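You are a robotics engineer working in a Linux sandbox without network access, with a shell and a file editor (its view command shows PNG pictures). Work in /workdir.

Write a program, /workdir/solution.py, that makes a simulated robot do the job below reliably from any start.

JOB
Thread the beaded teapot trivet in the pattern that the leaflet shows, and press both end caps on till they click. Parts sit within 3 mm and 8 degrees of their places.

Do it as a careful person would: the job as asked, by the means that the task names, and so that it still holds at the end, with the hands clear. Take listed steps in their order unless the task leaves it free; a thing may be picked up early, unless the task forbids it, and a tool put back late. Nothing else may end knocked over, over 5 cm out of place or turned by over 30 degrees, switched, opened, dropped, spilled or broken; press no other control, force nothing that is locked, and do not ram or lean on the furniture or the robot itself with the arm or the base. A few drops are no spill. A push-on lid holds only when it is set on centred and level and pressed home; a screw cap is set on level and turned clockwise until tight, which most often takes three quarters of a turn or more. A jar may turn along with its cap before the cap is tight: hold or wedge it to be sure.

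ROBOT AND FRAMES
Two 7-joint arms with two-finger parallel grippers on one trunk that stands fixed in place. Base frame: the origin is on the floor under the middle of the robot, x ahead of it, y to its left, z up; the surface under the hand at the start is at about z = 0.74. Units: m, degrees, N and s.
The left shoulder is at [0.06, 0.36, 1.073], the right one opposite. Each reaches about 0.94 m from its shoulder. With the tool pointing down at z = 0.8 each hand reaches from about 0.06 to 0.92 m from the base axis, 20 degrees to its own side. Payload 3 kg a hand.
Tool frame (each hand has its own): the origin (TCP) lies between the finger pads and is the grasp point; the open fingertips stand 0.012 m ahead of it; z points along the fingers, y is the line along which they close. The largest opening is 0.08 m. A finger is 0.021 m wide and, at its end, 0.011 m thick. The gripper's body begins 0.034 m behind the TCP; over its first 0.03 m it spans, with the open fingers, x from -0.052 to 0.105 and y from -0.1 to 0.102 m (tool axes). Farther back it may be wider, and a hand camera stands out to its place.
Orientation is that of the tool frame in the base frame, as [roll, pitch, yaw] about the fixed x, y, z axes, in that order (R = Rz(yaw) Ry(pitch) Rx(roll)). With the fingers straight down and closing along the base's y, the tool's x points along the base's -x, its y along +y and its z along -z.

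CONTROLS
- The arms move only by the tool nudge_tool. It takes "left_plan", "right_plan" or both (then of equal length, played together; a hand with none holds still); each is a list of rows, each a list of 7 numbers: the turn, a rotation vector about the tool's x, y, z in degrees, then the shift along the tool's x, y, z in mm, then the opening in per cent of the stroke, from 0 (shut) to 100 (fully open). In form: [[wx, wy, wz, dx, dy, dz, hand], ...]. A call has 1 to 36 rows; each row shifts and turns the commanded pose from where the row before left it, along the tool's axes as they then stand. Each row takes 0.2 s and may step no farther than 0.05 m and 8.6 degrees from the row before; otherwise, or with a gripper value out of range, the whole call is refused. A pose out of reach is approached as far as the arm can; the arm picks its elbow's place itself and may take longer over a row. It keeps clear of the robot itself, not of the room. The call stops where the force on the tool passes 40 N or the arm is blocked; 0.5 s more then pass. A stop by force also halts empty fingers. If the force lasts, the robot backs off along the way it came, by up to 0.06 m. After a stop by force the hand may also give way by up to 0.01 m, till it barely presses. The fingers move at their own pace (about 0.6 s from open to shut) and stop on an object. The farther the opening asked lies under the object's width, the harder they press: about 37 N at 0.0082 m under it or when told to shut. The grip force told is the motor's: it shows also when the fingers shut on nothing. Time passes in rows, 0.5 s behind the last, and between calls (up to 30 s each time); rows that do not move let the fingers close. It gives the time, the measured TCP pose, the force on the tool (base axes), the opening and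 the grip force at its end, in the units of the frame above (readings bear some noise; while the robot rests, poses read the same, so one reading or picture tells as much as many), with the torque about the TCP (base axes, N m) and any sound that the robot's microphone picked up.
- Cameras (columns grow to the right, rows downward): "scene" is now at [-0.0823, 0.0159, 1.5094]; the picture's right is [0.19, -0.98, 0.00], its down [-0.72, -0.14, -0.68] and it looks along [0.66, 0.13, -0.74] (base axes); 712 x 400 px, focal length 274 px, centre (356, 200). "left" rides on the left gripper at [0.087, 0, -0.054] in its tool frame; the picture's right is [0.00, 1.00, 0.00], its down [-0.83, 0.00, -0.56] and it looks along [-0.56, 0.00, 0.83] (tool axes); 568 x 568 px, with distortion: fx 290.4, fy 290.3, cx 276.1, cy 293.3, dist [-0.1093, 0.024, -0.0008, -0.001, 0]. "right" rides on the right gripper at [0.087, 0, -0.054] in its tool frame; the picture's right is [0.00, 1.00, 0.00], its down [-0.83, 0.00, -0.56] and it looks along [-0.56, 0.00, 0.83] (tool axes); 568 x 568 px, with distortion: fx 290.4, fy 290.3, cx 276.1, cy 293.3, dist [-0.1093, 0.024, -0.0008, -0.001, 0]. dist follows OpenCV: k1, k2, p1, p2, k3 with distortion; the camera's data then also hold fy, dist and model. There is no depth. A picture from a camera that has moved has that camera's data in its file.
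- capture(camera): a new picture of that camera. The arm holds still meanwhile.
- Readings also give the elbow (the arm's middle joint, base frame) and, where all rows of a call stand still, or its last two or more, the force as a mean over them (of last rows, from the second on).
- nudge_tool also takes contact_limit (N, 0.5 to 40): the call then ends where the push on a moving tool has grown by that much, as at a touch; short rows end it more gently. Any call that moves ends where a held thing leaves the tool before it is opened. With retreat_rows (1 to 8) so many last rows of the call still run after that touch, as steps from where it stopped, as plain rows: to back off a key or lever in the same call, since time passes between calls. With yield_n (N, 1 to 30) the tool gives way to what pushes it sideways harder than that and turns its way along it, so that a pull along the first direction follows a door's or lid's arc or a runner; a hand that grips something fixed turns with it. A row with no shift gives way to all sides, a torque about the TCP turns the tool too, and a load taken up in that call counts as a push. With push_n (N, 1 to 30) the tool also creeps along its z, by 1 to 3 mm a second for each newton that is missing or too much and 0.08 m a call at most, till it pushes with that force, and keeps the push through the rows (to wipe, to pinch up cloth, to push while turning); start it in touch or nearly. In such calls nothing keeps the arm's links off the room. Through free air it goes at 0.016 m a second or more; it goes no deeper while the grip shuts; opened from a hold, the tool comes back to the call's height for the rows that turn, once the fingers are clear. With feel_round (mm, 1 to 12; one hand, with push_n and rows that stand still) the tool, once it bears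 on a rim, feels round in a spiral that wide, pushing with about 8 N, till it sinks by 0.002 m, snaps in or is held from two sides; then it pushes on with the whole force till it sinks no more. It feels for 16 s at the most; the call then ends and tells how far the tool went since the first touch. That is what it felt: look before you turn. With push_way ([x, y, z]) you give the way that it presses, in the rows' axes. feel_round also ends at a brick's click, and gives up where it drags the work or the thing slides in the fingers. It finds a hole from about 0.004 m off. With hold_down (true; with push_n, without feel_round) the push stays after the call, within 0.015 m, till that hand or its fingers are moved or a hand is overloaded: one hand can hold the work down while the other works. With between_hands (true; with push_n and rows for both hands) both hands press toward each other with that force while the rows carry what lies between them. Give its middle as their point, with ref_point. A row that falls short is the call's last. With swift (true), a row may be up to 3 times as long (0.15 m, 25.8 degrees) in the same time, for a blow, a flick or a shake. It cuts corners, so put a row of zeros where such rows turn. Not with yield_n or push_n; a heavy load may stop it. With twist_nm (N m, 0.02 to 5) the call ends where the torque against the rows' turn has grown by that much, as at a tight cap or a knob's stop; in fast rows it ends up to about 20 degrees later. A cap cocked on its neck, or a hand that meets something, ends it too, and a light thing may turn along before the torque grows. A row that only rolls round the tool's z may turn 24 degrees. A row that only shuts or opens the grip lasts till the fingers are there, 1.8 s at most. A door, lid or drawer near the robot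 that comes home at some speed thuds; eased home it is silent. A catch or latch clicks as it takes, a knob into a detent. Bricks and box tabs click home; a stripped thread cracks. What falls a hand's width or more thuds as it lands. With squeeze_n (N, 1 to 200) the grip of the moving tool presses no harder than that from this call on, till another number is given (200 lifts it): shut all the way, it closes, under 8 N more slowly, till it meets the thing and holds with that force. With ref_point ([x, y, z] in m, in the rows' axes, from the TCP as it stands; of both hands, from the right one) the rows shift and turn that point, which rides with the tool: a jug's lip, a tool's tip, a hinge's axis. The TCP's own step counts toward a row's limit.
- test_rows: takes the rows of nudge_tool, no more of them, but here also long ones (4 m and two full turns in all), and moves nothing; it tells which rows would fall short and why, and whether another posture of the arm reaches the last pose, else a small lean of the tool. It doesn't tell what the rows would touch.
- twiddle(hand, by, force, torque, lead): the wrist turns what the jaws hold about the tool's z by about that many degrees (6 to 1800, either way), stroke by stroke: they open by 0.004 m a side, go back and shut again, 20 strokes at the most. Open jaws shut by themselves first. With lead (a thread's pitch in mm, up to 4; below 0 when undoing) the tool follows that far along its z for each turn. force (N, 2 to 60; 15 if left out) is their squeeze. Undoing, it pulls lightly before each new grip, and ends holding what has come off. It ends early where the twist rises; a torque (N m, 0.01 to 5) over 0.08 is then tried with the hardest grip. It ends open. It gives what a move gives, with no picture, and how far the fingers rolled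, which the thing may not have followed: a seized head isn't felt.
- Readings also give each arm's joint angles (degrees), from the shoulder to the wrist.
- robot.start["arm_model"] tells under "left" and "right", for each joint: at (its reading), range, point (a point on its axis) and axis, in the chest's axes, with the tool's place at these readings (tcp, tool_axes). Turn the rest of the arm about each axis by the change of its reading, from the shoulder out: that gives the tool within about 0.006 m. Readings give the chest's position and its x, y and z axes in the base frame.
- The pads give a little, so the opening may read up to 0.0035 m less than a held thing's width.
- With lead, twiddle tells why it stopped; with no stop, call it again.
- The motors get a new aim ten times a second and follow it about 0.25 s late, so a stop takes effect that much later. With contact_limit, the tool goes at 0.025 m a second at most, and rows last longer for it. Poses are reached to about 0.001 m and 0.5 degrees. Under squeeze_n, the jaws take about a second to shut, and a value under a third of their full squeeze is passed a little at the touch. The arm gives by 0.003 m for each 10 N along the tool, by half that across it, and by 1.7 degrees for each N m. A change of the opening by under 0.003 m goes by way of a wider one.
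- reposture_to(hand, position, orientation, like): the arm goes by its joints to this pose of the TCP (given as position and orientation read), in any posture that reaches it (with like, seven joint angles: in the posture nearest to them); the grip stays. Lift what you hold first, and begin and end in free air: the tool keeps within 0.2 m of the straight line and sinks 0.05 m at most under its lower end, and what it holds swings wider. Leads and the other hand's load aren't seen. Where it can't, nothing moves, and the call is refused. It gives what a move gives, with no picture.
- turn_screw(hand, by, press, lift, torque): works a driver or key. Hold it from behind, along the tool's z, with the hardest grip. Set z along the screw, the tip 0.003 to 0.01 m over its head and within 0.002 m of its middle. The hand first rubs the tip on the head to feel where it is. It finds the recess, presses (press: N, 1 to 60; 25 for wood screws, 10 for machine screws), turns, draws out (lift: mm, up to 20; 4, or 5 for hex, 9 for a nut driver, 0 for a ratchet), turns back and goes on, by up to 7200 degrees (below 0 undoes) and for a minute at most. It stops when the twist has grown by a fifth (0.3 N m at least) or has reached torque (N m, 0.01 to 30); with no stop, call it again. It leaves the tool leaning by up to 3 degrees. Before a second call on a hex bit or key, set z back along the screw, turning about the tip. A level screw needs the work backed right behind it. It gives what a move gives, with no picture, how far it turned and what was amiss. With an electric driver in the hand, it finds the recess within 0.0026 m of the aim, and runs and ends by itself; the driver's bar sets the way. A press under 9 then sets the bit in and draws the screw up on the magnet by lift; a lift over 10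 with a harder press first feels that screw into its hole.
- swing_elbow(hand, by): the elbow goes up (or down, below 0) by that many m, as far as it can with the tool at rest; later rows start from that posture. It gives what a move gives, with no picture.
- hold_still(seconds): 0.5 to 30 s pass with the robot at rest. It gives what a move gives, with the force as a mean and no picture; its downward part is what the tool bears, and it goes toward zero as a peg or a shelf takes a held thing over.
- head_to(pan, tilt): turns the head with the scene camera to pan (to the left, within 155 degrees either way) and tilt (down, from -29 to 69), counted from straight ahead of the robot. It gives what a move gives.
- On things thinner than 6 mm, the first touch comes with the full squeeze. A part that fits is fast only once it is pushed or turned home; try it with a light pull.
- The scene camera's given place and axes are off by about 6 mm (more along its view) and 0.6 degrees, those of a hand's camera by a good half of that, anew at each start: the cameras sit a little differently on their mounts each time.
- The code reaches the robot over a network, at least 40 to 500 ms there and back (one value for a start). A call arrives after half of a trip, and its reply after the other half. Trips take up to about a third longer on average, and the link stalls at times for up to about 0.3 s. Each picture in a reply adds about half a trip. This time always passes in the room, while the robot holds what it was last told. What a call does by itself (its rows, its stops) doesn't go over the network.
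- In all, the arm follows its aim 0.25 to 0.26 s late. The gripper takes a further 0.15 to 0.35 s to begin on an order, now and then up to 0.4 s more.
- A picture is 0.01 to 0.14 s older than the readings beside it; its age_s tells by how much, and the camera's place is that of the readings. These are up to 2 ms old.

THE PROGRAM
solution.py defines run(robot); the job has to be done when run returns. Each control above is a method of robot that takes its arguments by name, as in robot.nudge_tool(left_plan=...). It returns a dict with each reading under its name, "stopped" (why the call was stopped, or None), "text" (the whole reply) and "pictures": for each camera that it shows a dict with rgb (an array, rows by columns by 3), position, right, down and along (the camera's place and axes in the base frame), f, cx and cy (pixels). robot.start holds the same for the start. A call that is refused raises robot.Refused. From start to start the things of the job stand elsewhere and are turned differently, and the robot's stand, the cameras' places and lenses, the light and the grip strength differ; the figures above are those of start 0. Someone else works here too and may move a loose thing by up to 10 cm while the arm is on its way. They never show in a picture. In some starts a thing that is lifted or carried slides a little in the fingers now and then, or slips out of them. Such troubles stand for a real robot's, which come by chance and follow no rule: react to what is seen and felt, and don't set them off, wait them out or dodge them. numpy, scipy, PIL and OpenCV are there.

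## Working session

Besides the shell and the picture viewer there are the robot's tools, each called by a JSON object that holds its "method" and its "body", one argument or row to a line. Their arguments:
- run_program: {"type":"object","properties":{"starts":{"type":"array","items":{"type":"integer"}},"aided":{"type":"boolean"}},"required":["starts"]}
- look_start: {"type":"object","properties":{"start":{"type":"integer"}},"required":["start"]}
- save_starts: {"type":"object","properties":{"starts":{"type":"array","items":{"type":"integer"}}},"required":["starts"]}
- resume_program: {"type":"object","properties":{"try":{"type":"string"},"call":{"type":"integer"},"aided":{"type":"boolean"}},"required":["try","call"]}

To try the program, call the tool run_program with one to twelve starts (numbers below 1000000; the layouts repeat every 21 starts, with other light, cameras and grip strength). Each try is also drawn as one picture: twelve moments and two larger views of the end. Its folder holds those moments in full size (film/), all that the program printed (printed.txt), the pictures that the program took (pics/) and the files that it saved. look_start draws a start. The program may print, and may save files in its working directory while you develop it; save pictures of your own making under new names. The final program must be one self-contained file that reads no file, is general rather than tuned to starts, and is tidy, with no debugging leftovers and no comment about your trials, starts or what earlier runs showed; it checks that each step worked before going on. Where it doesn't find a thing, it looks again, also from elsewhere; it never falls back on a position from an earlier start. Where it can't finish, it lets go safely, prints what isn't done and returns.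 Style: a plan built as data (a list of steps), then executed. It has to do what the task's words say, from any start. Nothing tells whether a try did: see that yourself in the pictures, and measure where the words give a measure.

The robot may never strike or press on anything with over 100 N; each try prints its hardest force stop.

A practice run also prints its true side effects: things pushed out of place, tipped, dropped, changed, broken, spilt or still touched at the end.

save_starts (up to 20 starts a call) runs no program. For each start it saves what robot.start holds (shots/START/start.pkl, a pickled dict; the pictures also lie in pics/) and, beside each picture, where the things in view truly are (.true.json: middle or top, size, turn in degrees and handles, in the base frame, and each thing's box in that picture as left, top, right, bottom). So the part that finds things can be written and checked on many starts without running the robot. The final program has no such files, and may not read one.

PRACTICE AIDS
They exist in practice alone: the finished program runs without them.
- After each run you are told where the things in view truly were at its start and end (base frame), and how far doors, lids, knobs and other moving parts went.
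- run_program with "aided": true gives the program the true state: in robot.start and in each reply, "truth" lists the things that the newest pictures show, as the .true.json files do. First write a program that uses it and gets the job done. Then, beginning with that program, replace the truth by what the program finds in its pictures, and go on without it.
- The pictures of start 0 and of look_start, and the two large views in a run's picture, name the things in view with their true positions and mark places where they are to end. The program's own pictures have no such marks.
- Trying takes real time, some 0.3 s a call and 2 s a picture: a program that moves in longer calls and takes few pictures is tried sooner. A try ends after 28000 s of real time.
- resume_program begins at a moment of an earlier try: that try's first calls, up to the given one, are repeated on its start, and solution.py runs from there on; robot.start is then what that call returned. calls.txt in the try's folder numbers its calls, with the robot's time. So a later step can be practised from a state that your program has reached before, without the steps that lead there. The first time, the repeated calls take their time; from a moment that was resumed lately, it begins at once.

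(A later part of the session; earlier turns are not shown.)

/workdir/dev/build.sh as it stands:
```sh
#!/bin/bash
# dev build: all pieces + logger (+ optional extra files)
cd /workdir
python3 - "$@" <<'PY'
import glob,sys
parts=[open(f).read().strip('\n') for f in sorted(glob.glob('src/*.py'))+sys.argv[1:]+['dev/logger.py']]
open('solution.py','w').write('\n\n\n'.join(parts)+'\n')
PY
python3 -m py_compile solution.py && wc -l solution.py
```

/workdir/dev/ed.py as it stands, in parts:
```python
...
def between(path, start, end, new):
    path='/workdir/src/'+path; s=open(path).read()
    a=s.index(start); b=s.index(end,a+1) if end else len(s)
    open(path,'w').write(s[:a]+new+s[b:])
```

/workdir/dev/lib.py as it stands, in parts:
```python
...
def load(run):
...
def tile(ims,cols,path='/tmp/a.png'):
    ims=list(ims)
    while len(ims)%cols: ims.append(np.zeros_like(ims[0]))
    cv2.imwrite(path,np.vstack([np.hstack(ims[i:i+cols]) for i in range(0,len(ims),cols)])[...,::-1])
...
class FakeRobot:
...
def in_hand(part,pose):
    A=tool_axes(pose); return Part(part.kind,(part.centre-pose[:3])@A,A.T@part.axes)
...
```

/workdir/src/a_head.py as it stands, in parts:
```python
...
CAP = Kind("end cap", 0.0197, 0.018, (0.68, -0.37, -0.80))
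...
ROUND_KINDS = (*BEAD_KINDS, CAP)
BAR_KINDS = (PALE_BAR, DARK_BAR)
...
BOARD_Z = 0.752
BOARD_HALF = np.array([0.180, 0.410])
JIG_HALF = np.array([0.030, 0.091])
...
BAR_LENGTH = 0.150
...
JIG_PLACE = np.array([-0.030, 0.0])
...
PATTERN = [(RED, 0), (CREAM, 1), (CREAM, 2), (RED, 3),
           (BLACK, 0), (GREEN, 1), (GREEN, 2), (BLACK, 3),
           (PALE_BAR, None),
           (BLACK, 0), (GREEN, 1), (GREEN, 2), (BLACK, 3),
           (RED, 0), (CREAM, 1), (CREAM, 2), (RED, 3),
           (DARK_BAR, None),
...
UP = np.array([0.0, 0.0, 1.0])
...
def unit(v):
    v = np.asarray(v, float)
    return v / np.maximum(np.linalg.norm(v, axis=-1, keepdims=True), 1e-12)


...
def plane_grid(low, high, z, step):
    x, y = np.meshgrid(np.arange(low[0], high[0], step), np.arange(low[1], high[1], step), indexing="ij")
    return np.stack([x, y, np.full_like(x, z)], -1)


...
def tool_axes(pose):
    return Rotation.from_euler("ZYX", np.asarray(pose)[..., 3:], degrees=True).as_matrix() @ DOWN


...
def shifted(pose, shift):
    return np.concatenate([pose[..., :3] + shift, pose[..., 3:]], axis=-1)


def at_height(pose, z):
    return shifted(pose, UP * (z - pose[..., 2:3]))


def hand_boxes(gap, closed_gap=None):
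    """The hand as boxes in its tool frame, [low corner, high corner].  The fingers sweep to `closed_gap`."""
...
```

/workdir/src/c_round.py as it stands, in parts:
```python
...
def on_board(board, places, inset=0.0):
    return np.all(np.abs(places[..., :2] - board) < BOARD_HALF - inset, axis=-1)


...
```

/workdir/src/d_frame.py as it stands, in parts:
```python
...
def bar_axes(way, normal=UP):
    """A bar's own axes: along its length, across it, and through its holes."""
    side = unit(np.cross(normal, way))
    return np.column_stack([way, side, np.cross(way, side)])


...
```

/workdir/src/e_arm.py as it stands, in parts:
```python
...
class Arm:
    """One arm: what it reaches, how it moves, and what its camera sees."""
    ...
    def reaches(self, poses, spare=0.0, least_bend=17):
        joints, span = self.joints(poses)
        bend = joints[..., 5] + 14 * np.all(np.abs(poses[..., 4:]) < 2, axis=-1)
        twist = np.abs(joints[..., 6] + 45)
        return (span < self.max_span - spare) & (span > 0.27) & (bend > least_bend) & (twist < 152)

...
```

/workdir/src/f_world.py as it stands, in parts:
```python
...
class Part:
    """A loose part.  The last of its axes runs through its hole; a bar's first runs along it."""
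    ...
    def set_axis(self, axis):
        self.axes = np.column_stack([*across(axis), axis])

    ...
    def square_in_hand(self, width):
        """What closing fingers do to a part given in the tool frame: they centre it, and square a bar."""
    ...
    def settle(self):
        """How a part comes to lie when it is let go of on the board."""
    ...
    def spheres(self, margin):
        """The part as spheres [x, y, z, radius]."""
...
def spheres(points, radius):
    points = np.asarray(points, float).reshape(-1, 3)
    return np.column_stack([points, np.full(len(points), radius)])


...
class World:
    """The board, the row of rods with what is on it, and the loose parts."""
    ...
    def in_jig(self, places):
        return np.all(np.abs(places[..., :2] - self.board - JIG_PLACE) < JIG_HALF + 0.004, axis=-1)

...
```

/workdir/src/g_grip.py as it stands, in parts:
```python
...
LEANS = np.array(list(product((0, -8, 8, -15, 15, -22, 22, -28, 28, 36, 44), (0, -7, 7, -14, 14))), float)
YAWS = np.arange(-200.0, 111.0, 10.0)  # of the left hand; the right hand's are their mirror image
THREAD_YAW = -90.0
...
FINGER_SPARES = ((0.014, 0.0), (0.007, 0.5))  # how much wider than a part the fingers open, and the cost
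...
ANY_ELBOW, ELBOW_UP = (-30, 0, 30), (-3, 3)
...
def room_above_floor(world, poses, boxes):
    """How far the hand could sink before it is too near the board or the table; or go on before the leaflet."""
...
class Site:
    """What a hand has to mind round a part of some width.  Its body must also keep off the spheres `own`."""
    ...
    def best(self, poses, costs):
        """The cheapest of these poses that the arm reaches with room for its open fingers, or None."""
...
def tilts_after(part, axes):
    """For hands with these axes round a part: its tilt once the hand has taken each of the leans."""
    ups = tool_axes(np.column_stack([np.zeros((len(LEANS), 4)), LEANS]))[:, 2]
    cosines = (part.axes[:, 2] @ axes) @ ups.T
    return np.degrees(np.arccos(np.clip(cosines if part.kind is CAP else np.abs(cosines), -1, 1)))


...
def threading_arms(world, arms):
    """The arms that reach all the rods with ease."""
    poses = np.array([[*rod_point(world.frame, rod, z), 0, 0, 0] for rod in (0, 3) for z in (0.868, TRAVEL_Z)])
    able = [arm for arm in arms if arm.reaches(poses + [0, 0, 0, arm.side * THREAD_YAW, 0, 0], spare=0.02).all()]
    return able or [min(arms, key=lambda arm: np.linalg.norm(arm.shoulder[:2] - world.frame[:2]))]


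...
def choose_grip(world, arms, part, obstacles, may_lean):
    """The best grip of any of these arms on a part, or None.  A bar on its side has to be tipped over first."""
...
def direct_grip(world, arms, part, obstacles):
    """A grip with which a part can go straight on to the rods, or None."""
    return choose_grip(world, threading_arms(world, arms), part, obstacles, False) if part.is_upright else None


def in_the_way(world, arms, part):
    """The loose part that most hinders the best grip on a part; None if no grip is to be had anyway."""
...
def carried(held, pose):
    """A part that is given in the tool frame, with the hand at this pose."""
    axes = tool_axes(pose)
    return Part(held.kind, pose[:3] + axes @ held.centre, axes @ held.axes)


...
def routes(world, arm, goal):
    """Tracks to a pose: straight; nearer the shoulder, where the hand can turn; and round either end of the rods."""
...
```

```bash
cd /workdir && cat src/f_world.py; cat dev/logger.py
```

```text
# ---------------------------------------------------------------- what is where


@dataclass(eq=False)
class Part:
    """A loose part.  The last of its axes runs through its hole; a bar's first runs along it."""
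    kind: Kind
    centre: np.ndarray
    axes: np.ndarray = field(default_factory=lambda: np.eye(3))
    evidence: list = field(default_factory=list)
    seen_in: object = None  # the name of the last view that showed it
    inspected: bool = False
    credit: float = 0.0

    @property
    def tilt(self):
        return angle_between(self.axes[:, 2], UP)

    @property
    def is_upright(self):
        return self.tilt < (3.5 if self.kind.is_bar else 14)

    @property
    def size(self):
        return np.array([BAR_LENGTH if self.kind.is_bar else self.kind.width, self.kind.width, self.kind.height])

    @property
    def upright_size(self):
        """How tall the part is as it lies."""
        if self.kind.is_bar:
            return np.abs(self.axes[2, 1:]) @ (self.kind.width, self.kind.height)
        return self.kind.height if self.is_upright else self.kind.width

    @property
    def grip_width(self):
        """How wide the part is as it lies."""
        return np.abs(self.axes[2, 1:]) @ (self.kind.height, self.kind.width) if self.kind.is_bar else self.kind.width

    @property
    def grip_width_in_hand(self):
        return self.kind.height if self.kind.is_bar and abs(self.axes[1, 2]) > 0.7 else self.kind.width

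    @property
    def trust(self):
        if self.kind.is_bar:
            return 3.0
        return self.credit + sum(seen.worth for seen in self.evidence)

    def distance_from(self, points):
        """How near the part comes to any of these points, seen from above."""
        return np.linalg.norm(self.spheres(0)[:, None, :2] - points[:, :2], axis=-1).min()

    def distance_to(self, other):
        return self.distance_from(other.spheres(0))

    def set_axis(self, axis):
        self.axes = np.column_stack([*across(axis), axis])

    def judge_axis(self, views):
        """Finds how a bead or cap lies.  A bead that hides its hole is on its side."""
        if self.kind is CAP:
            axis, score = cap_axis(self.centre, views)
            note('axis', self.kind.name, axis, round(score, 2), len(views))
            self.set_axis(axis if score > 5 + 2 * len(views) else UP)
        else:
            axis, score = bead_axis(self.kind, self.centre, views)
            note('axis', self.kind.name, axis, round(score, 2), len(views))
            self.set_axis(axis if score > 0.25 else unit([0.0, 1.0, 0.01]))
        if self.is_upright:
            self.set_axis(UP)

    def square_in_hand(self, width):
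        """What closing fingers do to a part given in the tool frame: they centre it, and square a bar."""
        self.centre[1] = 0.0
        if self.kind.is_bar:
            way = unit(self.axes[:, 0] * [1, 0, 1])
            closing = 1 if width == self.kind.width else 2
            pressed = np.array([0.0, np.copysign(1, self.axes[1, closing]), 0.0])
            self.axes = bar_axes(way, pressed if closing == 2 else np.cross(way, pressed))

    def settle(self):
        """How a part comes to lie when it is let go of on the board."""
        self.credit = 1.0
        if self.kind.is_bar:
            way = unit(self.axes[:, 0] * [1, 1, 0])
            self.axes = bar_axes(way, UP if self.tilt < 45 else np.cross(way, UP))
        elif self.tilt < 25:
            self.set_axis(UP)

    def spheres(self, margin):
        """The part as spheres [x, y, z, radius]."""
        if not self.kind.is_bar:
            return np.array([[*self.centre, self.kind.width / 2 + margin]])
        half = self.size / 2 - 0.002
        local = np.array(list(product(np.linspace(-1, 1, 26), np.linspace(-1, 1, 3), (-1, 1)))) * half
        return spheres(self.centre + local @ self.axes.T, 0.0025 + margin)


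def spheres(points, radius):
    points = np.asarray(points, float).reshape(-1, 3)
    return np.column_stack([points, np.full(len(points), radius)])


def line(start, end, step=0.004):
    return np.linspace(start, end, int(np.linalg.norm(np.subtract(end, start)) / step) + 2)


def seat_of(step):
    """The height of the middle of the pattern's part at this step, once it is on."""
    kind, rod = PATTERN[step]
    below = [k.height for k, r in PATTERN[:step] if r is None or r == (rod or 0)]
    return BASE_Z + sum(below) + kind.height / 2


def tip_of(step):
    """The height of the first rod's tip that the part of this step meets."""
    rod = PATTERN[step][1]
    return ROD_TIPS.max() if rod is None else ROD_TIPS[rod]


class World:
    """The board, the row of rods with what is on it, and the loose parts."""

    def __init__(self, board):
        self.board = board
        self.frame = np.array([*(board + JIG_PLACE), 0.0])
        self.done = 0
        self.parts = []
        self.failed = []
        self.last_place = {}

    def seated(self, step):
        """The part of a step of the pattern, in its place on the rods."""
        kind, rod = PATTERN[step]
        if rod is None:
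            return Part(kind, np.array([*self.frame[:2], seat_of(step)]), bar_axes(row_way(self.frame)))
        return Part(kind, rod_point(self.frame, rod, seat_of(step)))

    def covered(self):
        """Up to what height each rod is filled."""
        return [BASE_Z + sum(k.height for k, r in PATTERN[:self.done] if r in (None, rod)) for rod in range(4)]

    def trivet_box(self, top=None):
        """The room that the trivet takes, as high as it is built or up to some height."""
        low = np.array([self.frame[0] - 0.013, self.frame[1] - 0.078, BASE_Z])
        return np.array([low, [low[0] + 0.026, low[1] + 0.156, (top or max(self.covered())) + 0.001]])

    def wanted(self, kind):
        return sum(k is kind for k, _ in PATTERN[self.done:])

    def loose(self, kind):
        """The parts of a kind that are surely there, the best seen first."""
        parts = sorted((p for p in self.parts if p.kind is kind), key=lambda p: -p.trust)
        return [p for p in parts if p.trust > 0.9][:self.wanted(kind)]

    def all_loose(self):
        return [part for kind in ROUND_KINDS + BAR_KINDS for part in self.loose(kind)]

    def missing(self):
        return [kind for kind in ROUND_KINDS + BAR_KINDS if len(self.loose(kind)) < self.wanted(kind)]

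    def without(self, part):
        """The world as it would be with a part taken away."""
        other = copy(self)
        other.parts = [p for p in self.parts if p is not part]
        return other

    def forget(self, part):
        self.parts = self.without(part).parts
        self.last_place[part.kind] = part.centre

    def in_jig(self, places):
        return np.all(np.abs(places[..., :2] - self.board - JIG_PLACE) < JIG_HALF + 0.004, axis=-1)

    def taken(self, places):
        """Places where the jig or a bar is, so that no bead or cap can be."""
        taken = self.in_jig(places)
        for bar in (p for p in self.parts if p.kind.is_bar):
            offset = (places - bar.centre) * [1, 1, 0]
            along = offset @ bar.axes[:, 0]
            aside = np.linalg.norm(offset - along[..., None] * bar.axes[:, 0], axis=-1)
            taken = taken | (np.abs(along) < BAR_LENGTH / 2 + 0.004) & (aside < 0.015)
        return taken

    def notice(self, views):
        """Brings the loose parts up to date with new pictures."""
        for kind in BAR_KINDS:
            if self.wanted(kind):
                self.notice_bar(kind, views)
        for view in views:
            self.notice_round_parts(view)

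    def notice_round_parts(self, view):
        for sighting in find_round_parts(view, self.board, self.taken):
            near = [p for p in self.parts if p.kind is sighting.kind and sighting.miss(p.centre) < 0.012]
            part = min(near, key=lambda p: sighting.miss(p.centre), default=None)
            if part is None:
                part = Part(sighting.kind, sighting.point)
                self.parts.append(part)
            elif part.seen_in == view.name:
                continue
            elif sighting.miss(part.centre) > 0.003:
                if sighting.support < 0.85:
                    continue
                part.evidence, part.inspected = [], False
            part.evidence = part.evidence[-5:] + [sighting.evidence()]
            part.centre, part.seen_in = locate(part.kind, part.evidence, self.board), view.name
        for part in [p for p in self.parts if not p.kind.is_bar and p.seen_in != view.name]:
            if self.in_plain_sight(view, part, part.centre) and blob_score(view, part.kind, part.centre) < 0.15:
                self.forget(part)

    def in_plain_sight(self, view, part, point):
        """Whether nothing that is known hides a point of a part from a camera."""
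        ray, distance = unit(point - view.place), np.linalg.norm(point - view.place)
        others = self.standing([p for p in self.parts if p is not part], self.done)
        offsets = others[:, :3] - view.place
        hides = (np.linalg.norm(np.cross(offsets, ray), axis=1) < others[:, 3] + 0.002) & (offsets @ ray < distance)
        return distance < 0.33 and ray[2] < -0.5 and not hides.any() and view.sees(point + circle(ray, 8) * 0.012).all()

    def notice_bar(self, kind, views):
        known = next((p for p in self.parts if p.kind is kind), None)
        leeway = np.array([0.01, 0.01, 0.002, 2.0, 8.0])

        def confirmed(centre, axes, slack):
            holes = [hole for view in views if np.linalg.norm(view.place - centre) < 0.36
                     for hole in sight_holes(view, kind, centre, axes, slack)]
            level = bar_axes(unit(axes[:, 0] * [1, 1, 0]))
            resting = np.array([*centre[:2], BOARD_Z + kind.height / 2 if centre[2] > BOARD_Z else centre[2]])
            return fit_bar(kind, resting, level, holes, leeway) if holes else (centre, axes, [])

        def count(holes):
            return len({number for number, _, _ in holes})

        if known is not None and known.tilt < 30:
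            centre, axes, holes = confirmed(known.centre, known.axes, 0.004)
            expected = sum(any(self.in_plain_sight(view, known, mouth) for view in views)
                           for mouth in hole_mouths(kind, known.centre, known.axes))
            if count(holes) >= max(2, expected):
                known.centre, known.axes = centre, axes
                return
            if expected < 2:
                return
        elif known is not None and len(views) == 1:
            return
        guesses = [guess for view in views if (guess := find_bar(view, kind, self.board, self.in_jig))]
        fits = [confirmed(centre, axes, 0.006) for centre, axes in guesses]
        centre, axes, holes = max(fits, key=lambda fit: len(fit[2]), default=(None, None, []))
        found = (centre, axes) if count(holes) >= 3 else None
        if found is None and len(views) > 1:
            found = find_tipped_bar(views, kind, self.board, self.in_jig, self.trivet_box(ROD_TIPS.max()))
        if known is None:
            self.parts += [Part(kind, *found)] if found else []
        elif found:
            known.centre, known.axes = found
        elif known.tilt < 30:
            self.forget(known)

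    def standing(self, parts, steps):
        """The rods, the pattern's first steps on them, and loose parts, as spheres with a safety margin."""
        rods = [line(rod_point(self.frame, rod, BASE_Z), rod_point(self.frame, rod, tip - 0.002), 0.005)
                for rod, tip in enumerate(ROD_TIPS)]
        return np.concatenate([spheres(rod, 0.0055) for rod in rods]
                              + [self.seated(step).spheres(0.002) for step in range(steps)]
                              + [part.spheres(0.001) for part in parts])

    def eaves(self, steps):
        """The room under the ends of the threaded bars, where a hand that comes from above does not get, as spheres."""
        top = max((seat_of(step) for step in range(steps) if PATTERN[step][1] is None), default=BASE_Z)
        corners = np.array(list(product((-0.073, 0.073), (-0.008, 0.008), (0.0,)))) @ bar_axes(row_way(self.frame)).T
        return spheres(line([*self.frame[:2], BASE_Z], [*self.frame[:2], top], 0.006)[:, None] + corners, 0.0045)

    def fixtures(self):
        """The jig and the pegs as spheres."""
        middle = self.board + JIG_PLACE
        jig = [[*(middle + (JIG_HALF - 0.002) * (u, v)), JIG_Z - 0.002]
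               for u, v in product(np.linspace(-1, 1, 7), np.linspace(-1, 1, 29))]
        pegs = [[*(self.board + peg), BOARD_Z + 0.003] for peg in PEGS]
        return np.concatenate([spheres(jig, 0.0035), spheres(pegs, 0.0045)])

    def surroundings(self):
        """The ropes and the board's edges as spheres."""
        x, y = self.board
        ropes = [spheres(line([x + dx, y + start, TABLE_Z + 0.0078], [x + dx, y + end, TABLE_Z + 0.0078]), radius)
                 for dx, start, end, radius in ROPES]
        corners = [[*(self.board + BOARD_HALF * sign), BOARD_Z] for sign in ((-1, -1), (1, -1), (1, 1), (-1, 1))]
        return np.concatenate(ropes + [spheres(line(a, b, 0.006), 0.0005) for a, b in zip(corners, corners[1:])])

    def distance_to_rods(self, part):
        return part.distance_from(np.array([rod_point(self.frame, rod, BASE_Z) for rod in range(4)]))

    def obstacles(self, without, finished=False, loose=True):
        """All that a hand must keep clear of; with the trivet as it is now, or as it will be."""
        others = [part for part in self.parts if loose and part is not without]
        steps = len(PATTERN) - 1 if finished else self.done
        return np.concatenate([self.standing(others, steps), self.eaves(steps), self.fixtures(), self.surroundings()])


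# ---- development only: records every picture with the true state
import os as _os, pickle as _pickle, traceback as _tb, time as _time
_LOG = []
class _Proxy:
    def __init__(s, r): s._r = r; s.start = r.start; s.Refused = r.Refused; s.n = 0; s.last = r.start
    def __getattr__(s, name):
        f = getattr(s._r, name)
        def call(**kw):
            out = f(**kw); s.n += 1
            pics = out.get('pictures') or {}
            _LOG.append(dict(n=s.n, call=name, kw=kw, out={k: v for k, v in out.items() if k != 'pictures'},
                             pics={c: {k: v for k, v in p.items() if k != 'rgb'} for c, p in pics.items()}))
            return out
        return call
_run = run
_NOTES = open('notes.txt', 'w')
def note(*a, show=None):
    if show: return print('T', *show)
    with np.printoptions(precision=4, suppress=True, linewidth=200):
        print('[%d]' % _PX.n, *a, file=_NOTES, flush=True)
def note_world(w):
    note('WORLD', w.board, w.frame)
    for p in w.parts: note('   ', p.kind.name, p.centre, round(p.trust, 2), p.axes[:, 0] if p.kind.is_bar else '')
    if not _os.path.exists("world.pkl"): _pickle.dump(dict(board=w.board, frame=w.frame, parts=[(p.kind.name, p.centre, p.axes, p.trust) for p in w.parts]), open('world.pkl', 'wb'))
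def run(robot):
    global _PX
    _PX = _Proxy(robot)
    t0 = _time.time()
    try:
        _run(_PX)
    except Exception:
        _tb.print_exc(); note(_tb.format_exc())
    finally:
        _pickle.dump(dict(start={k: v for k, v in robot.start.items()}, log=_LOG), open('log.pkl', 'wb'))
        print('calls', _PX.n, 'pics', sum(len(e['pics']) for e in _LOG), 'real s', round(_time.time() - t0), 'cpu', round(_time.process_time()))
```

```bash
cd /workdir && sed -n 300,325p src/h_job.py; tail -n 75 runs/039_start82/notes.txt | cut -c1-200 | head -n 50; ls runs/039_start82; cat dev/ed.py
```

```text
        return True

    def carry(self, goal):
        arm = self.arm
        skimming = 0.80 if self.held.kind.is_bar else BOARD_Z + 0.025 + self.held.centre[2]
        for lowest in (skimming, 0.87, 0.94):
            arrived = arm.follow(low_path(self.world, arm, self.held, goal, lowest))
            if not self.holds():
                raise Trouble(f"the {self.held.kind.name} slipped out")
            if arrived:
                return
            if not arm.reply["stopped"]:
                arm.raise_elbow()
        raise Trouble(f"the {self.held.kind.name} could not be carried there")

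    def release(self, opening):
        self.arm.set_opening(opening)
        self.held = None

    def holds(self):
        return self.held is not None and self.arm.gap > 0.008 and "left the tool" not in str(self.arm.reply["stopped"])

    def set_down(self, avoid=()):
        """Sets the held part down on a free spot, as upright as the hand can lean, and looks at it there."""
        world, arm, held = self.world, self.arm, self.held
        taken = list(avoid)
[612] pick end cap [0.7009 0.3632 0.7618] left [  0.7011   0.3649   0.7674 -95.3678 -18.718    0.0304] 0.0337 0.0 0.06 err [-0.6385 -0.7127  0.8274]
[615] gap 0.0196
[615] spot [  0.7      0.3643   0.7689 -90.      44.       0.    ] 0.02
[617] 
[617] TROUBLE the end cap slipped out [  0.6999   0.3641   0.7871 -90.3     44.1     -0.3   ]
[618] search end cap
[619] elbow left [36.5, 34.1, -31.0, 101.3, -31.2, 60.4, -62.7]
[629] elbow left [30.0, 19.7, -29.4, 124.0, -34.2, 19.5, 74.3]
[633] elbow left [30.7, 19.8, -30.1, 124.2, -34.0, 19.2, 74.4]
[636] axis end cap [-0.039  -0.1115 -0.993 ] 12.92 1
[639] elbow left [-21.8, 50.9, 26.4, 63.7, -9.9, 97.5, -158.0]
[648] elbow left [43.5, 23.0, -45.2, 127.1, -17.5, 14.2, 60.3]
[650] axis end cap [ 0.0772 -0.0057 -0.997 ] 20.09 3
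[650] inspected end cap [0.6952 0.394  0.7622] [ 0.0772 -0.0057 -0.997 ] 175.5607777251572 5.846190320044096
[652] elbow left [33.1, 20.1, -35.3, 126.0, -29.7, 16.2, 69.0]
[654] elbow left [-21.8, 26.3, 15.7, 104.8, 17.2, 53.1, -107.6]
[655] centred left [-8.2, 25.5, 0.4, 104.2, 24.8, 55.7, -112.2] [ 0.0061 -0.4955  0.4   ]
[657] pick end cap [0.6951 0.3938 0.7623] left [  0.695    0.3958   0.7674 -89.2697 -20.4819   0.0414] 0.0337 0.0 0.06 err [ 0.2696  0.4744 -0.2419]
[660] gap 0.0199
[660] 
[660] TROUBLE there is no room for the end cap [  0.6948   0.3954   0.7677 -89.2697 -20.4819   0.0414]
[660] 
[660] TROUBLE there is no room for the end cap [  0.6948   0.3954   0.7677 -89.2697 -20.4819   0.0414]
[660] 
[660] TROUBLE there is no room for the end cap [  0.6948   0.3954   0.7677 -89.2697 -20.4819   0.0414]
[660] 
[660] TROUBLE there is no room for the end cap [  0.6948   0.3954   0.7677 -89.2697 -20.4819   0.0414]
[660] 
[660] TROUBLE there is no room for the end cap [  0.6948   0.3954   0.7677 -89.2697 -20.4819   0.0414]
[660] 
[660] TROUBLE there is no room for the end cap [  0.6948   0.3954   0.7677 -89.2697 -20.4819   0.0414]
[660] 
[660] TROUBLE there is no room for the end cap [  0.6948   0.3954   0.7677 -89.2697 -20.4819   0.0414]
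[660] 
[660] TROUBLE there is no room for the end cap [  0.6948   0.3954   0.7677 -89.2697 -20.4819   0.0414]
[660] 
[660] TROUBLE there is no room for the end cap [  0.6948   0.3954   0.7677 -89.2697 -20.4819   0.0414]
[660] 
[660] TROUBLE there is no room for the end cap [  0.6948   0.3954   0.7677 -89.2697 -20.4819   0.0414]
[660] 
[660] TROUBLE there is no room for the end cap [  0.6948   0.3954   0.7677 -89.2697 -20.4819   0.0414]
[660] 
[660] TROUBLE there is no room for the end cap [  0.6948   0.3954   0.7677 -89.2697 -20.4819   0.0414]
[660] 
[660] TROUBLE there is no room for the end cap [  0.6948   0.3954   0.7677 -89.2697 -20.4819   0.0414]
[660] 
[660] TROUBLE there is no room for the end cap [  0.6948   0.3954   0.7677 -89.2697 -20.4819   0.0414]
[660] 
[660] TROUBLE there is no room for the end cap [  0.6948   0.3954   0.7677 -89.2697 -20.4819   0.0414]
[660] 
notes.txt
pics
printed.txt
solution.py
world.pkl
def sub(path, old, new, count=1):
    path='/workdir/src/'+path; s=open(path).read()
    assert s.count(old)>=1, (path, old)
    open(path,'w').write(s.replace(old,new,count))
def between(path, start, end, new):
    path='/workdir/src/'+path; s=open(path).read()
    a=s.index(start); b=s.index(end,a+1) if end else len(s)
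    open(path,'w').write(s[:a]+new+s[b:])
```

```bash
cd /workdir && cp -r src dev/src_v9 && python3 - <<'PY'
exec(open('dev/ed.py').read())
between('g_grip.py','def choose_spot(','def routes(','''def ways_down(world, held):
    """The leans in which a held part can be set on the board, the most upright first; its tilt, the hand's height."""
    on_side = held.grip_width_in_hand != held.kind.width
    as_laid = Part(held.kind, held.centre, held.axes[:, [0, 2, 1]]) if on_side else held
    tilts = tilts_after(as_laid, np.eye(3)) + 0.05 * np.abs(LEANS[:, 1])
    boxes = hand_boxes(held.grip_width_in_hand + FINGER_SPARES[-1][0], held.grip_width_in_hand)
    for number in np.argsort(tilts):
        pose = np.array([*world.board, 0, 0, *LEANS[number]])
        part = carried(held, pose)
        height = BOARD_Z + part.upright_size / 2 + 0.003 - part.centre[2]
        lift = max(0.0001 - room_above_floor(world, at_height(pose, height)[None], boxes)[0], 0)
        if lift < 0.002:
            yield LEANS[number], tilts[number] + 90 * on_side, height + lift


def free_spots(world, arm, held, lean, height, obstacles):
    """Poses of a leaning hand that have a held part over free places on the board, with their costs."""
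    tree = KDTree(obstacles[:, :2])
    spots = plane_grid(world.board - BOARD_HALF + 0.03, world.board + BOARD_HALF - 0.029, 0.0, 0.015).reshape(-1, 3)
    reach = np.linspace(-1, 1, 9)[:, None] * (BAR_LENGTH / 2 - 0.008) if held.kind.is_bar else np.zeros((1, 1))
    poses, costs = [], []
    for yaw in arm.side * YAWS[2::3]:
        angles = np.array([yaw, *lean])
        part = carried(held, np.array([0, 0, 0, *angles]))
        points = (spots[:, None] + reach * part.axes[:, 0])[..., :2]
        distance, nearest = tree.query(points)
        free = (distance - obstacles[nearest, 3]).min(1) - held.kind.width / 2
        edge = (BOARD_HALF - np.abs(points - world.board)).min((1, 2))
        places = at_height(spots - part.centre, height)
        cost = (30 * np.maximum(0.03 - free, 0) + 15 * np.maximum(0.09 - edge, 0) + 0.002 * abs(yaw - arm.pose[3])
                + 2 * np.linalg.norm(places[:, :2] - arm.pose[:2], axis=1))
        usable = (free > 0.008) & (edge > 0.025)
        poses.append(np.column_stack([places, np.tile(angles, (len(places), 1))])[usable])
        costs.append(cost[usable])
    return np.concatenate(poses), np.concatenate(costs)


def choose_spot(world, arms, arm, held, avoid=()):
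    """Where and how to set a held part down, as upright as can be and easy to take from there; or None."""
    obstacles = np.concatenate([world.obstacles(None, finished=True), spheres(avoid, 0.03)])
    site = Site(world, arm, held.grip_width_in_hand, obstacles, ANY_ELBOW)
    for lean, tilt, height in ways_down(world, held):
        poses, costs = free_spots(world, arm, held, lean, height, obstacles)
        lying = poses[:, :3] + tool_axes(poses) @ held.centre
        upright = np.column_stack([lying, np.zeros_like(lying)])
        handy = np.any([other.reaches(upright + [0, 0, 0, other.side * THREAD_YAW, 0, 0], spare=0.025)
                        for other in threading_arms(world, arms)], axis=0)
        costs += 5 * ~handy
        if tilt > 20:  # it has to be turned further, so the hand needs room to lean
            costs += 15 * np.maximum(0.25 - np.linalg.norm(lying[:, :2] - world.frame[:2], axis=1), 0)
            stretch = np.min([np.linalg.norm(lying - other.shoulder, axis=1) for other in arms], axis=0)
            costs += 15 * np.maximum(stretch - 0.72, 0)
        fallback = None
        for _ in range(25):
            spot = site.best(poses, costs)
            if spot is None:
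                break
            part = carried(held, spot.pose)
            part.axes = bar_axes(unit(part.axes[:, 0] * [1, 1, 0])) if held.kind.is_bar else np.eye(3)
            again = direct_grip(world, arms, part, obstacles)
            if again is not None and again.cost < 1.6:
                return spot
            fallback = fallback or spot
            apart = poses - spot.pose
            keep = (np.linalg.norm(apart[:, :3], axis=1) > 0.025) | (np.abs(apart[:, 3]) > 100)
            poses, costs = poses[keep], costs[keep]
        if fallback is not None:
            return fallback
    return None


''')
PY
python3 -c "
import numpy as np
Y=np.arange(-200.0,111.0,10.0); print(Y[2::3],[round(y/30)*30 for y in Y[2::3]])"
cat > /tmp/mc.py <<'PY'
import sys
exec(open('dev/lib.py').read())
seed=int(sys.argv[1]); N=int(sys.argv[2]); rng=np.random.default_rng(seed)
runs=sorted(r for r in glob.glob('runs/03[579]_start*') if os.path.exists(r+'/log.pkl') and os.path.exists(r+'/world.pkl'))
K={k.name:k for k in ROUND_KINDS+BAR_KINDS}
cache={}
for it in range(N):
    run=runs[rng.integers(len(runs))]
    if run not in cache: cache[run]=(pickle.load(open(run+'/log.pkl','rb'))['start'],pickle.load(open(run+'/world.pkl','rb')))
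    start,W=cache[run]
    arms=[Arm(FakeRobot(start),n) for n in ('left','right')]
    for a in arms: a.pose=a.rest
    w=World(W['board']); w.frame=W['frame']
    allp=[Part(K[n],c,a,credit=t) for n,c,a,t in W['parts'] if t>0.9]
    done=int(rng.choice([s for s in range(20) if not PATTERN[s][0].is_bar]+[18,19]*3)); w.done=done
    for k,_ in PATTERN[:done+1]:
        c=[p for p in allp if p.kind is k]
        if c: allp.remove(min(c,key=w.distance_to_rods))
    kind=PATTERN[done][0]; w.parts=allp
    obs=w.obstacles(None)
    while True:
        xy=w.board+rng.uniform(-1,1,2)*(BOARD_HALF-0.004)
        c=np.array([*xy,BOARD_Z+kind.width/2])
        if not w.in_jig(c) and (np.linalg.norm(obs[:,:3]-c,axis=1)-obs[:,3]).min()>kind.width/2-0.002: break
    p=Part(kind,c,credit=1.0); ax=unit(rng.normal(size=3))
    if kind is CAP:
        if rng.random()<0.5: ax=unit(ax*0.1-UP)
    else: ax[2]=abs(ax[2])
    p.set_axis(ax); w.parts.append(p); p.inspected=True
    log=[]; t0=time.time(); res='loop'; tilt0=p.tilt; tmax=0
    for k in range(16):
        t1=time.time()
        if direct_grip(w,arms,p,w.obstacles(p)): res='ok'; break
        g=choose_grip(w,arms,p,w.obstacles(p),True)
        if g is None:
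            o=in_the_way(w,arms,p); res='nogrip' if o is None else 'blocked'; break
        a=g.arm; a.pose=g.pose
        seen=Part(kind,p.centre+rng.normal(0,0.0009,3),p.axes)
        held=in_hand(seen,g.pose); held.square_in_hand(kind.width)
        w.parts.remove(p)
        sp=choose_spot(w,arms,a,held)
        if sp is None: res='NOSPOT'; break
        p=carried(held,shifted(sp.pose,-UP*0.003)); p.centre[2]=BOARD_Z+kind.width/2; p.settle(); w.parts.append(p); a.pose=sp.above
        if p.is_upright: p.centre[2]=BOARD_Z+kind.height/2
        log.append('%d(%s %d,%d>%d,%d)'%(p.tilt,a.name[0],*g.pose[4:],*sp.pose[4:])); tmax=max(tmax,time.time()-t1)
    print(res,kind.name,'done',done,'board',w.board.round(3),'at',(c[:2]-w.board).round(3),'tilt',round(tilt0),' '.join(log),'t',round(time.time()-t0),'max',round(tmax),flush=True)
PY
(OMP_NUM_THREADS=1 OPENBLAS_NUM_THREADS=1 timeout 550 python3 /tmp/mc.py 1 200 > /tmp/mc1.txt 2>&1 &
OMP_NUM_THREADS=1 OPENBLAS_NUM_THREADS=1 timeout 550 python3 /tmp/mc.py 2 200 > /tmp/mc2.txt 2>&1; wait); cat /tmp/mc1.txt /tmp/mc2.txt | awk '{print $1}' | sort | uniq -c; cat /tmp/mc1.txt /tmp/mc2.txt | grep -v '^ok' | head -40; cat /tmp/mc1.txt | head -30
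```

```text
[-180. -150. -120.  -90.  -60.  -30.    0.   30.   60.   90.] [-180, -150, -120, -90, -60, -30, 0, 30, 60, 90]
     79 ok
ok red bead done 13 board [0.685 0.155] at [ 0.159 -0.289] tilt 74 0(r -18,0>44,0) t 4 max 4
ok red bead done 0 board [0.635 0.055] at [0.089 0.031] tilt 57 0(l 3,-12>44,-7) t 11 max 11
ok black bead done 4 board [0.733 0.155] at [-0.084  0.203] tilt 53 0(l -7,0>44,-7) t 8 max 8
ok green bead done 6 board [0.733 0.155] at [-0.119  0.382] tilt 62 0(l -4,0>44,0) t 4 max 4
ok red bead done 0 board [0.685 0.157] at [-0.154  0.115] tilt 87 28(r -14,0>44,0) 0(r 0,-2>28,0) t 11 max 5
ok end cap done 18 board [0.635 0.055] at [ 0.101 -0.25 ] tilt 45 0(r 0,0>44,0) t 9 max 9
ok green bead done 6 board [0.685 0.055] at [-0.174  0.118] tilt 82 0(r -13,0>44,0) t 6 max 6
ok end cap done 19 board [0.685 0.003] at [-0.123 -0.014] tilt 175 123(r -7,0>44,-7) 66(r -14,0>44,0) 0(r -8,0>44,0) t 23 max 11
ok cream bead done 1 board [0.685 0.007] at [ 0.115 -0.272] tilt 44 0(r 0,0>-28,7) t 10 max 10
ok green bead done 6 board [0.685 0.105] at [-0.028 -0.32 ] tilt 6 0(r 0,0>0,7) t 7 max 7
ok red bead done 16 board [0.685 0.007] at [ 0.109 -0.128] tilt 32 0(r 3,0>36,0) t 8 max 8
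ok green bead done 6 board [0.733 0.155] at [0.093 0.161] tilt 3  t 0 max 0
ok red bead done 16 board [0.685 0.155] at [0.12  0.184] tilt 45 32(l 0,0>22,-7) 0(l 4,0>-28,0) t 12 max 7
ok end cap done 19 board [0.733 0.105] at [0.097 0.236] tilt 110 50(l -16,0>44,0) 0(l -6,0>44,0) t 13 max 6
ok end cap done 18 board [0.735 0.155] at [-0.072  0.218] tilt 178 110(l -23,0>44,0) 50(l -17,0>44,0) 0(l -5,0>44,0) t 17 max 6
ok end cap done 18 board [0.735 0.105] at [ 0.008 -0.155] tilt 48 0(r -3,0>-28,7) t 15 max 15
ok green bead done 10 board [0.685 0.105] at [-0.17  -0.005] tilt 41 0(r 3,0>44,0) t 10 max 10
ok red bead done 0 board [0.685 0.155] at [-0.069  0.405] tilt 38 0(l 0,0>36,0) t 3 max 3
ok end cap done 18 board [0.685 0.155] at [-0.167 -0.043] tilt 174 114(r -15,0>44,-7) 41(r -28,0>44,-7) 0(r 1,0>44,0) t 35 max 15
ok green bead done 6 board [0.635 0.055] at [-0.15   0.376] tilt 64 0(l -1,1>44,0) t 3 max 3
ok end cap done 18 board [0.735 0.105] at [ 0.025 -0.277] tilt 174 109(r -20,0>44,7) 71(r 0,0>44,7) 0(r -8,0>44,7) t 37 max 14
ok end cap done 18 board [0.685 0.157] at [0.104 0.139] tilt 174 118(l -15,0>44,-7) 57(l -16,0>44,0) 0(l -13,0>44,0) t 21 max 9
ok cream bead done 15 board [0.685 0.105] at [-0.164 -0.057] tilt 83 25(r -13,0>44,0) 0(r 1,0>28,0) t 16 max 8
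ok black bead done 7 board [0.685 0.207] at [-0.168  0.265] tilt 61 0(l 24,0>-28,0) t 3 max 3
ok green bead done 10 board [0.733 0.105] at [-0.057  0.304] tilt 68 0(l -12,0>44,0) t 4 max 4
ok black bead done 12 board [0.733 0.155] at [-0.144  0.107] tilt 66 0(l -2,0>44,-7) t 10 max 10
ok end cap done 18 board [0.733 0.105] at [-0.118 -0.387] tilt 98 38(r -16,0>44,7) 0(r 0,0>36,-7) t 29 max 17
ok cream bead done 14 board [0.733 0.105] at [0.027 0.379] tilt 55 0(l 18,0>-28,0) t 3 max 3
ok green bead done 6 board [0.685 0.155] at [0.052 0.069] tilt 70 27(l 0,0>44,0) 0(l 0,0>-28,0) t 10 max 7
ok cream bead done 1 board [0.635 0.055] at [-0.152 -0.341] tilt 49 0(r 0,0>44,0) t 4 max 4
```

```bash
cd /workdir && python3 - <<'PY'
exec(open('dev/ed.py').read())
between('g_grip.py','def ways_down(','def free_spots(','''def ways_down(world, held):
    """Leans in which a held part can be set on the board, the best first; each with the tilt left and the height."""
    on_side = held.grip_width_in_hand != held.kind.width
    as_laid = Part(held.kind, held.centre, held.axes[:, [0, 2, 1]]) if on_side else held
    tilts = tilts_after(as_laid, np.eye(3)) + 0.05 * np.abs(LEANS[:, 1])
    poses = np.array([[*world.board, 0, 0, *lean] for lean in LEANS])
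    parts = [carried(held, pose) for pose in poses]
    poses[:, 2] = [BOARD_Z + part.upright_size / 2 + 0.003 - part.centre[2] for part in parts]
    boxes = hand_boxes(held.grip_width_in_hand + FINGER_SPARES[-1][0], held.grip_width_in_hand)
    lifts = np.maximum(0.0001 - room_above_floor(world, poses, boxes), 0)
    return [(LEANS[number], tilts[number] + 90 * on_side, poses[number, 2] + lifts[number])
            for number in np.argsort(tilts + 8000 * lifts) if lifts[number] < 0.002]


''')
PY
sed -i 's/^    ax=.*//' /tmp/mc.py
cat > /tmp/mc2.py <<'PY'
import re
s=open('/tmp/mc.py').read()
# hard places: near the rim of the board, near the jig, near other parts
s=s.replace("        c=np.array([*xy,BOARD_Z+kind.width/2])\n","""        mode=it%3
        if mode==0: xy=w.board+JIG_PLACE+rng.uniform(-1,1,2)*(JIG_HALF+0.035)
        elif mode==1:
            k=int(rng.random()<0.25); xy[k]=w.board[k]+rng.choice([-1,1])*(BOARD_HALF[k]-rng.uniform(0.003,0.02))
        elif w.parts:
            o=w.parts[rng.integers(len(w.parts))]; sp=o.spheres(0); xy=sp[rng.integers(len(sp)),:2]+rng.uniform(-0.03,0.03,2)
        if not on_board(w.board,np.array([*xy,0]),0.002): continue
        c=np.array([*xy,BOARD_Z+kind.width/2])
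""")
exec(s)
PY
(OMP_NUM_THREADS=1 OPENBLAS_NUM_THREADS=1 timeout 560 python3 /tmp/mc2.py 3 200 > /tmp/mc1.txt 2>&1 &
OMP_NUM_THREADS=1 OPENBLAS_NUM_THREADS=1 timeout 560 python3 /tmp/mc2.py 4 200 > /tmp/mc2.txt 2>&1; wait); cat /tmp/mc1.txt /tmp/mc2.txt | awk '{print $1}' | sort | uniq -c; cat /tmp/mc1.txt /tmp/mc2.txt | grep -v '^ok' | head -40; cat /tmp/mc1.txt | head -12
```

```text
      2 loop
     68 ok
loop cream bead done 2 board [0.735 0.105] at [-0.074  0.059] tilt 84 149(r -21,0>44,-7) 178(r 1,0>-28,0) 178(r 0,0>0,0) 178(r 0,0>0,0) 178(r 0,0>0,0) 179(r 1,0>0,0) 179(r 0,0>0,0) 179(r 0,0>0,0) 179(r 0,0>0,0) 179(r 0,0>0,0) 179(r 0,0>0,0) 179(r 0,0>0,0) 179(r 0,0>0,0) 179(r 0,0>0,0) 179(r 0,0>0,0) 179(r 0,0>0,0) t 113 max 8
loop red bead done 3 board [0.685 0.155] at [ 0.031 -0.026] tilt 84 128(l -19,0>44,-7) 179(l -7,0>44,0) 179(l 0,0>0,0) 179(l 0,0>0,0) 179(l 0,0>0,0) 179(l 0,0>0,0) 179(l 0,0>0,0) 179(l 0,0>0,0) 179(l 0,0>0,0) 179(l 0,0>0,0) 179(l 0,0>0,0) 179(l 0,0>0,0) 179(l 0,0>0,0) 179(l 0,0>0,0) 179(l 0,0>0,0) 179(l 0,0>0,0) t 69 max 12
loop cream bead done 2 board [0.735 0.105] at [-0.074  0.059] tilt 84 149(r -21,0>44,-7) 178(r 1,0>-28,0) 178(r 0,0>0,0) 178(r 0,0>0,0) 178(r 0,0>0,0) 179(r 1,0>0,0) 179(r 0,0>0,0) 179(r 0,0>0,0) 179(r 0,0>0,0) 179(r 0,0>0,0) 179(r 0,0>0,0) 179(r 0,0>0,0) 179(r 0,0>0,0) 179(r 0,0>0,0) 179(r 0,0>0,0) 179(r 0,0>0,0) t 113 max 8
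ok end cap done 19 board [0.685 0.105] at [-0.163  0.054] tilt 148 88(l -16,0>44,0) 28(l -16,0>44,0) 0(l 0,0>28,0) t 25 max 13
ok green bead done 10 board [0.683 0.055] at [ 0.068 -0.005] tilt 42 0(r 0,-7>36,14) t 13 max 13
ok end cap done 18 board [0.635 0.055] at [-0.092  0.007] tilt 174 110(r -29,0>44,0) 60(r -5,0>44,7) 0(r -5,0>44,0) t 32 max 13
ok end cap done 19 board [0.685 0.157] at [-0.163  0.278] tilt 178 117(l -16,0>44,0) 50(l -22,0>44,0) 0(l -6,0>44,0) t 16 max 5
ok cream bead done 2 board [0.735 0.105] at [-0.094 -0.29 ] tilt 74 29(r 0,5>44,0) 0(r -1,0>28,0) t 11 max 6
ok red bead done 16 board [0.735 0.155] at [-0.025 -0.124] tilt 31 0(l 11,-5>36,7) t 11 max 11
ok red bead done 3 board [0.635 0.155] at [-0.164 -0.156] tilt 85 27(r -14,0>44,0) 0(r 0,0>28,0) t 10 max 6
ok black bead done 9 board [0.735 0.105] at [-0.005 -0.311] tilt 59 51(r 0,0>8,-7) 0(l 0,-1>44,0) t 17 max 8
ok red bead done 0 board [0.635 0.105] at [-0.002 -0.106] tilt 30 0(r 0,1>8,-7) t 13 max 12
ok cream bead done 2 board [0.735 0.105] at [-0.174 -0.096] tilt 22 0(l 0,0>-22,0) t 5 max 5
ok green bead done 11 board [0.635 0.105] at [ 0.082 -0.19 ] tilt 62 0(l -12,0>44,0) t 9 max 9
```

```bash
cd /workdir && python3 dev/final.py && bash dev/build.sh
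```

```text
unused globals []
shadows in plane_grid {'x', 'y'}
shadows in locate {'side'}
shadows in bar_axes {'side'}
shadows in bar_end_heights {'side'}
shadows in choose_lane {'y'}
shadows in routes {'y'}
shadows in pixels {'x', 'y'}
shadows in surroundings {'x', 'y'}
shadows in sweep {'x', 'y'}
attributes never read set()
2311 lines; longest 120
2379 solution.py
```

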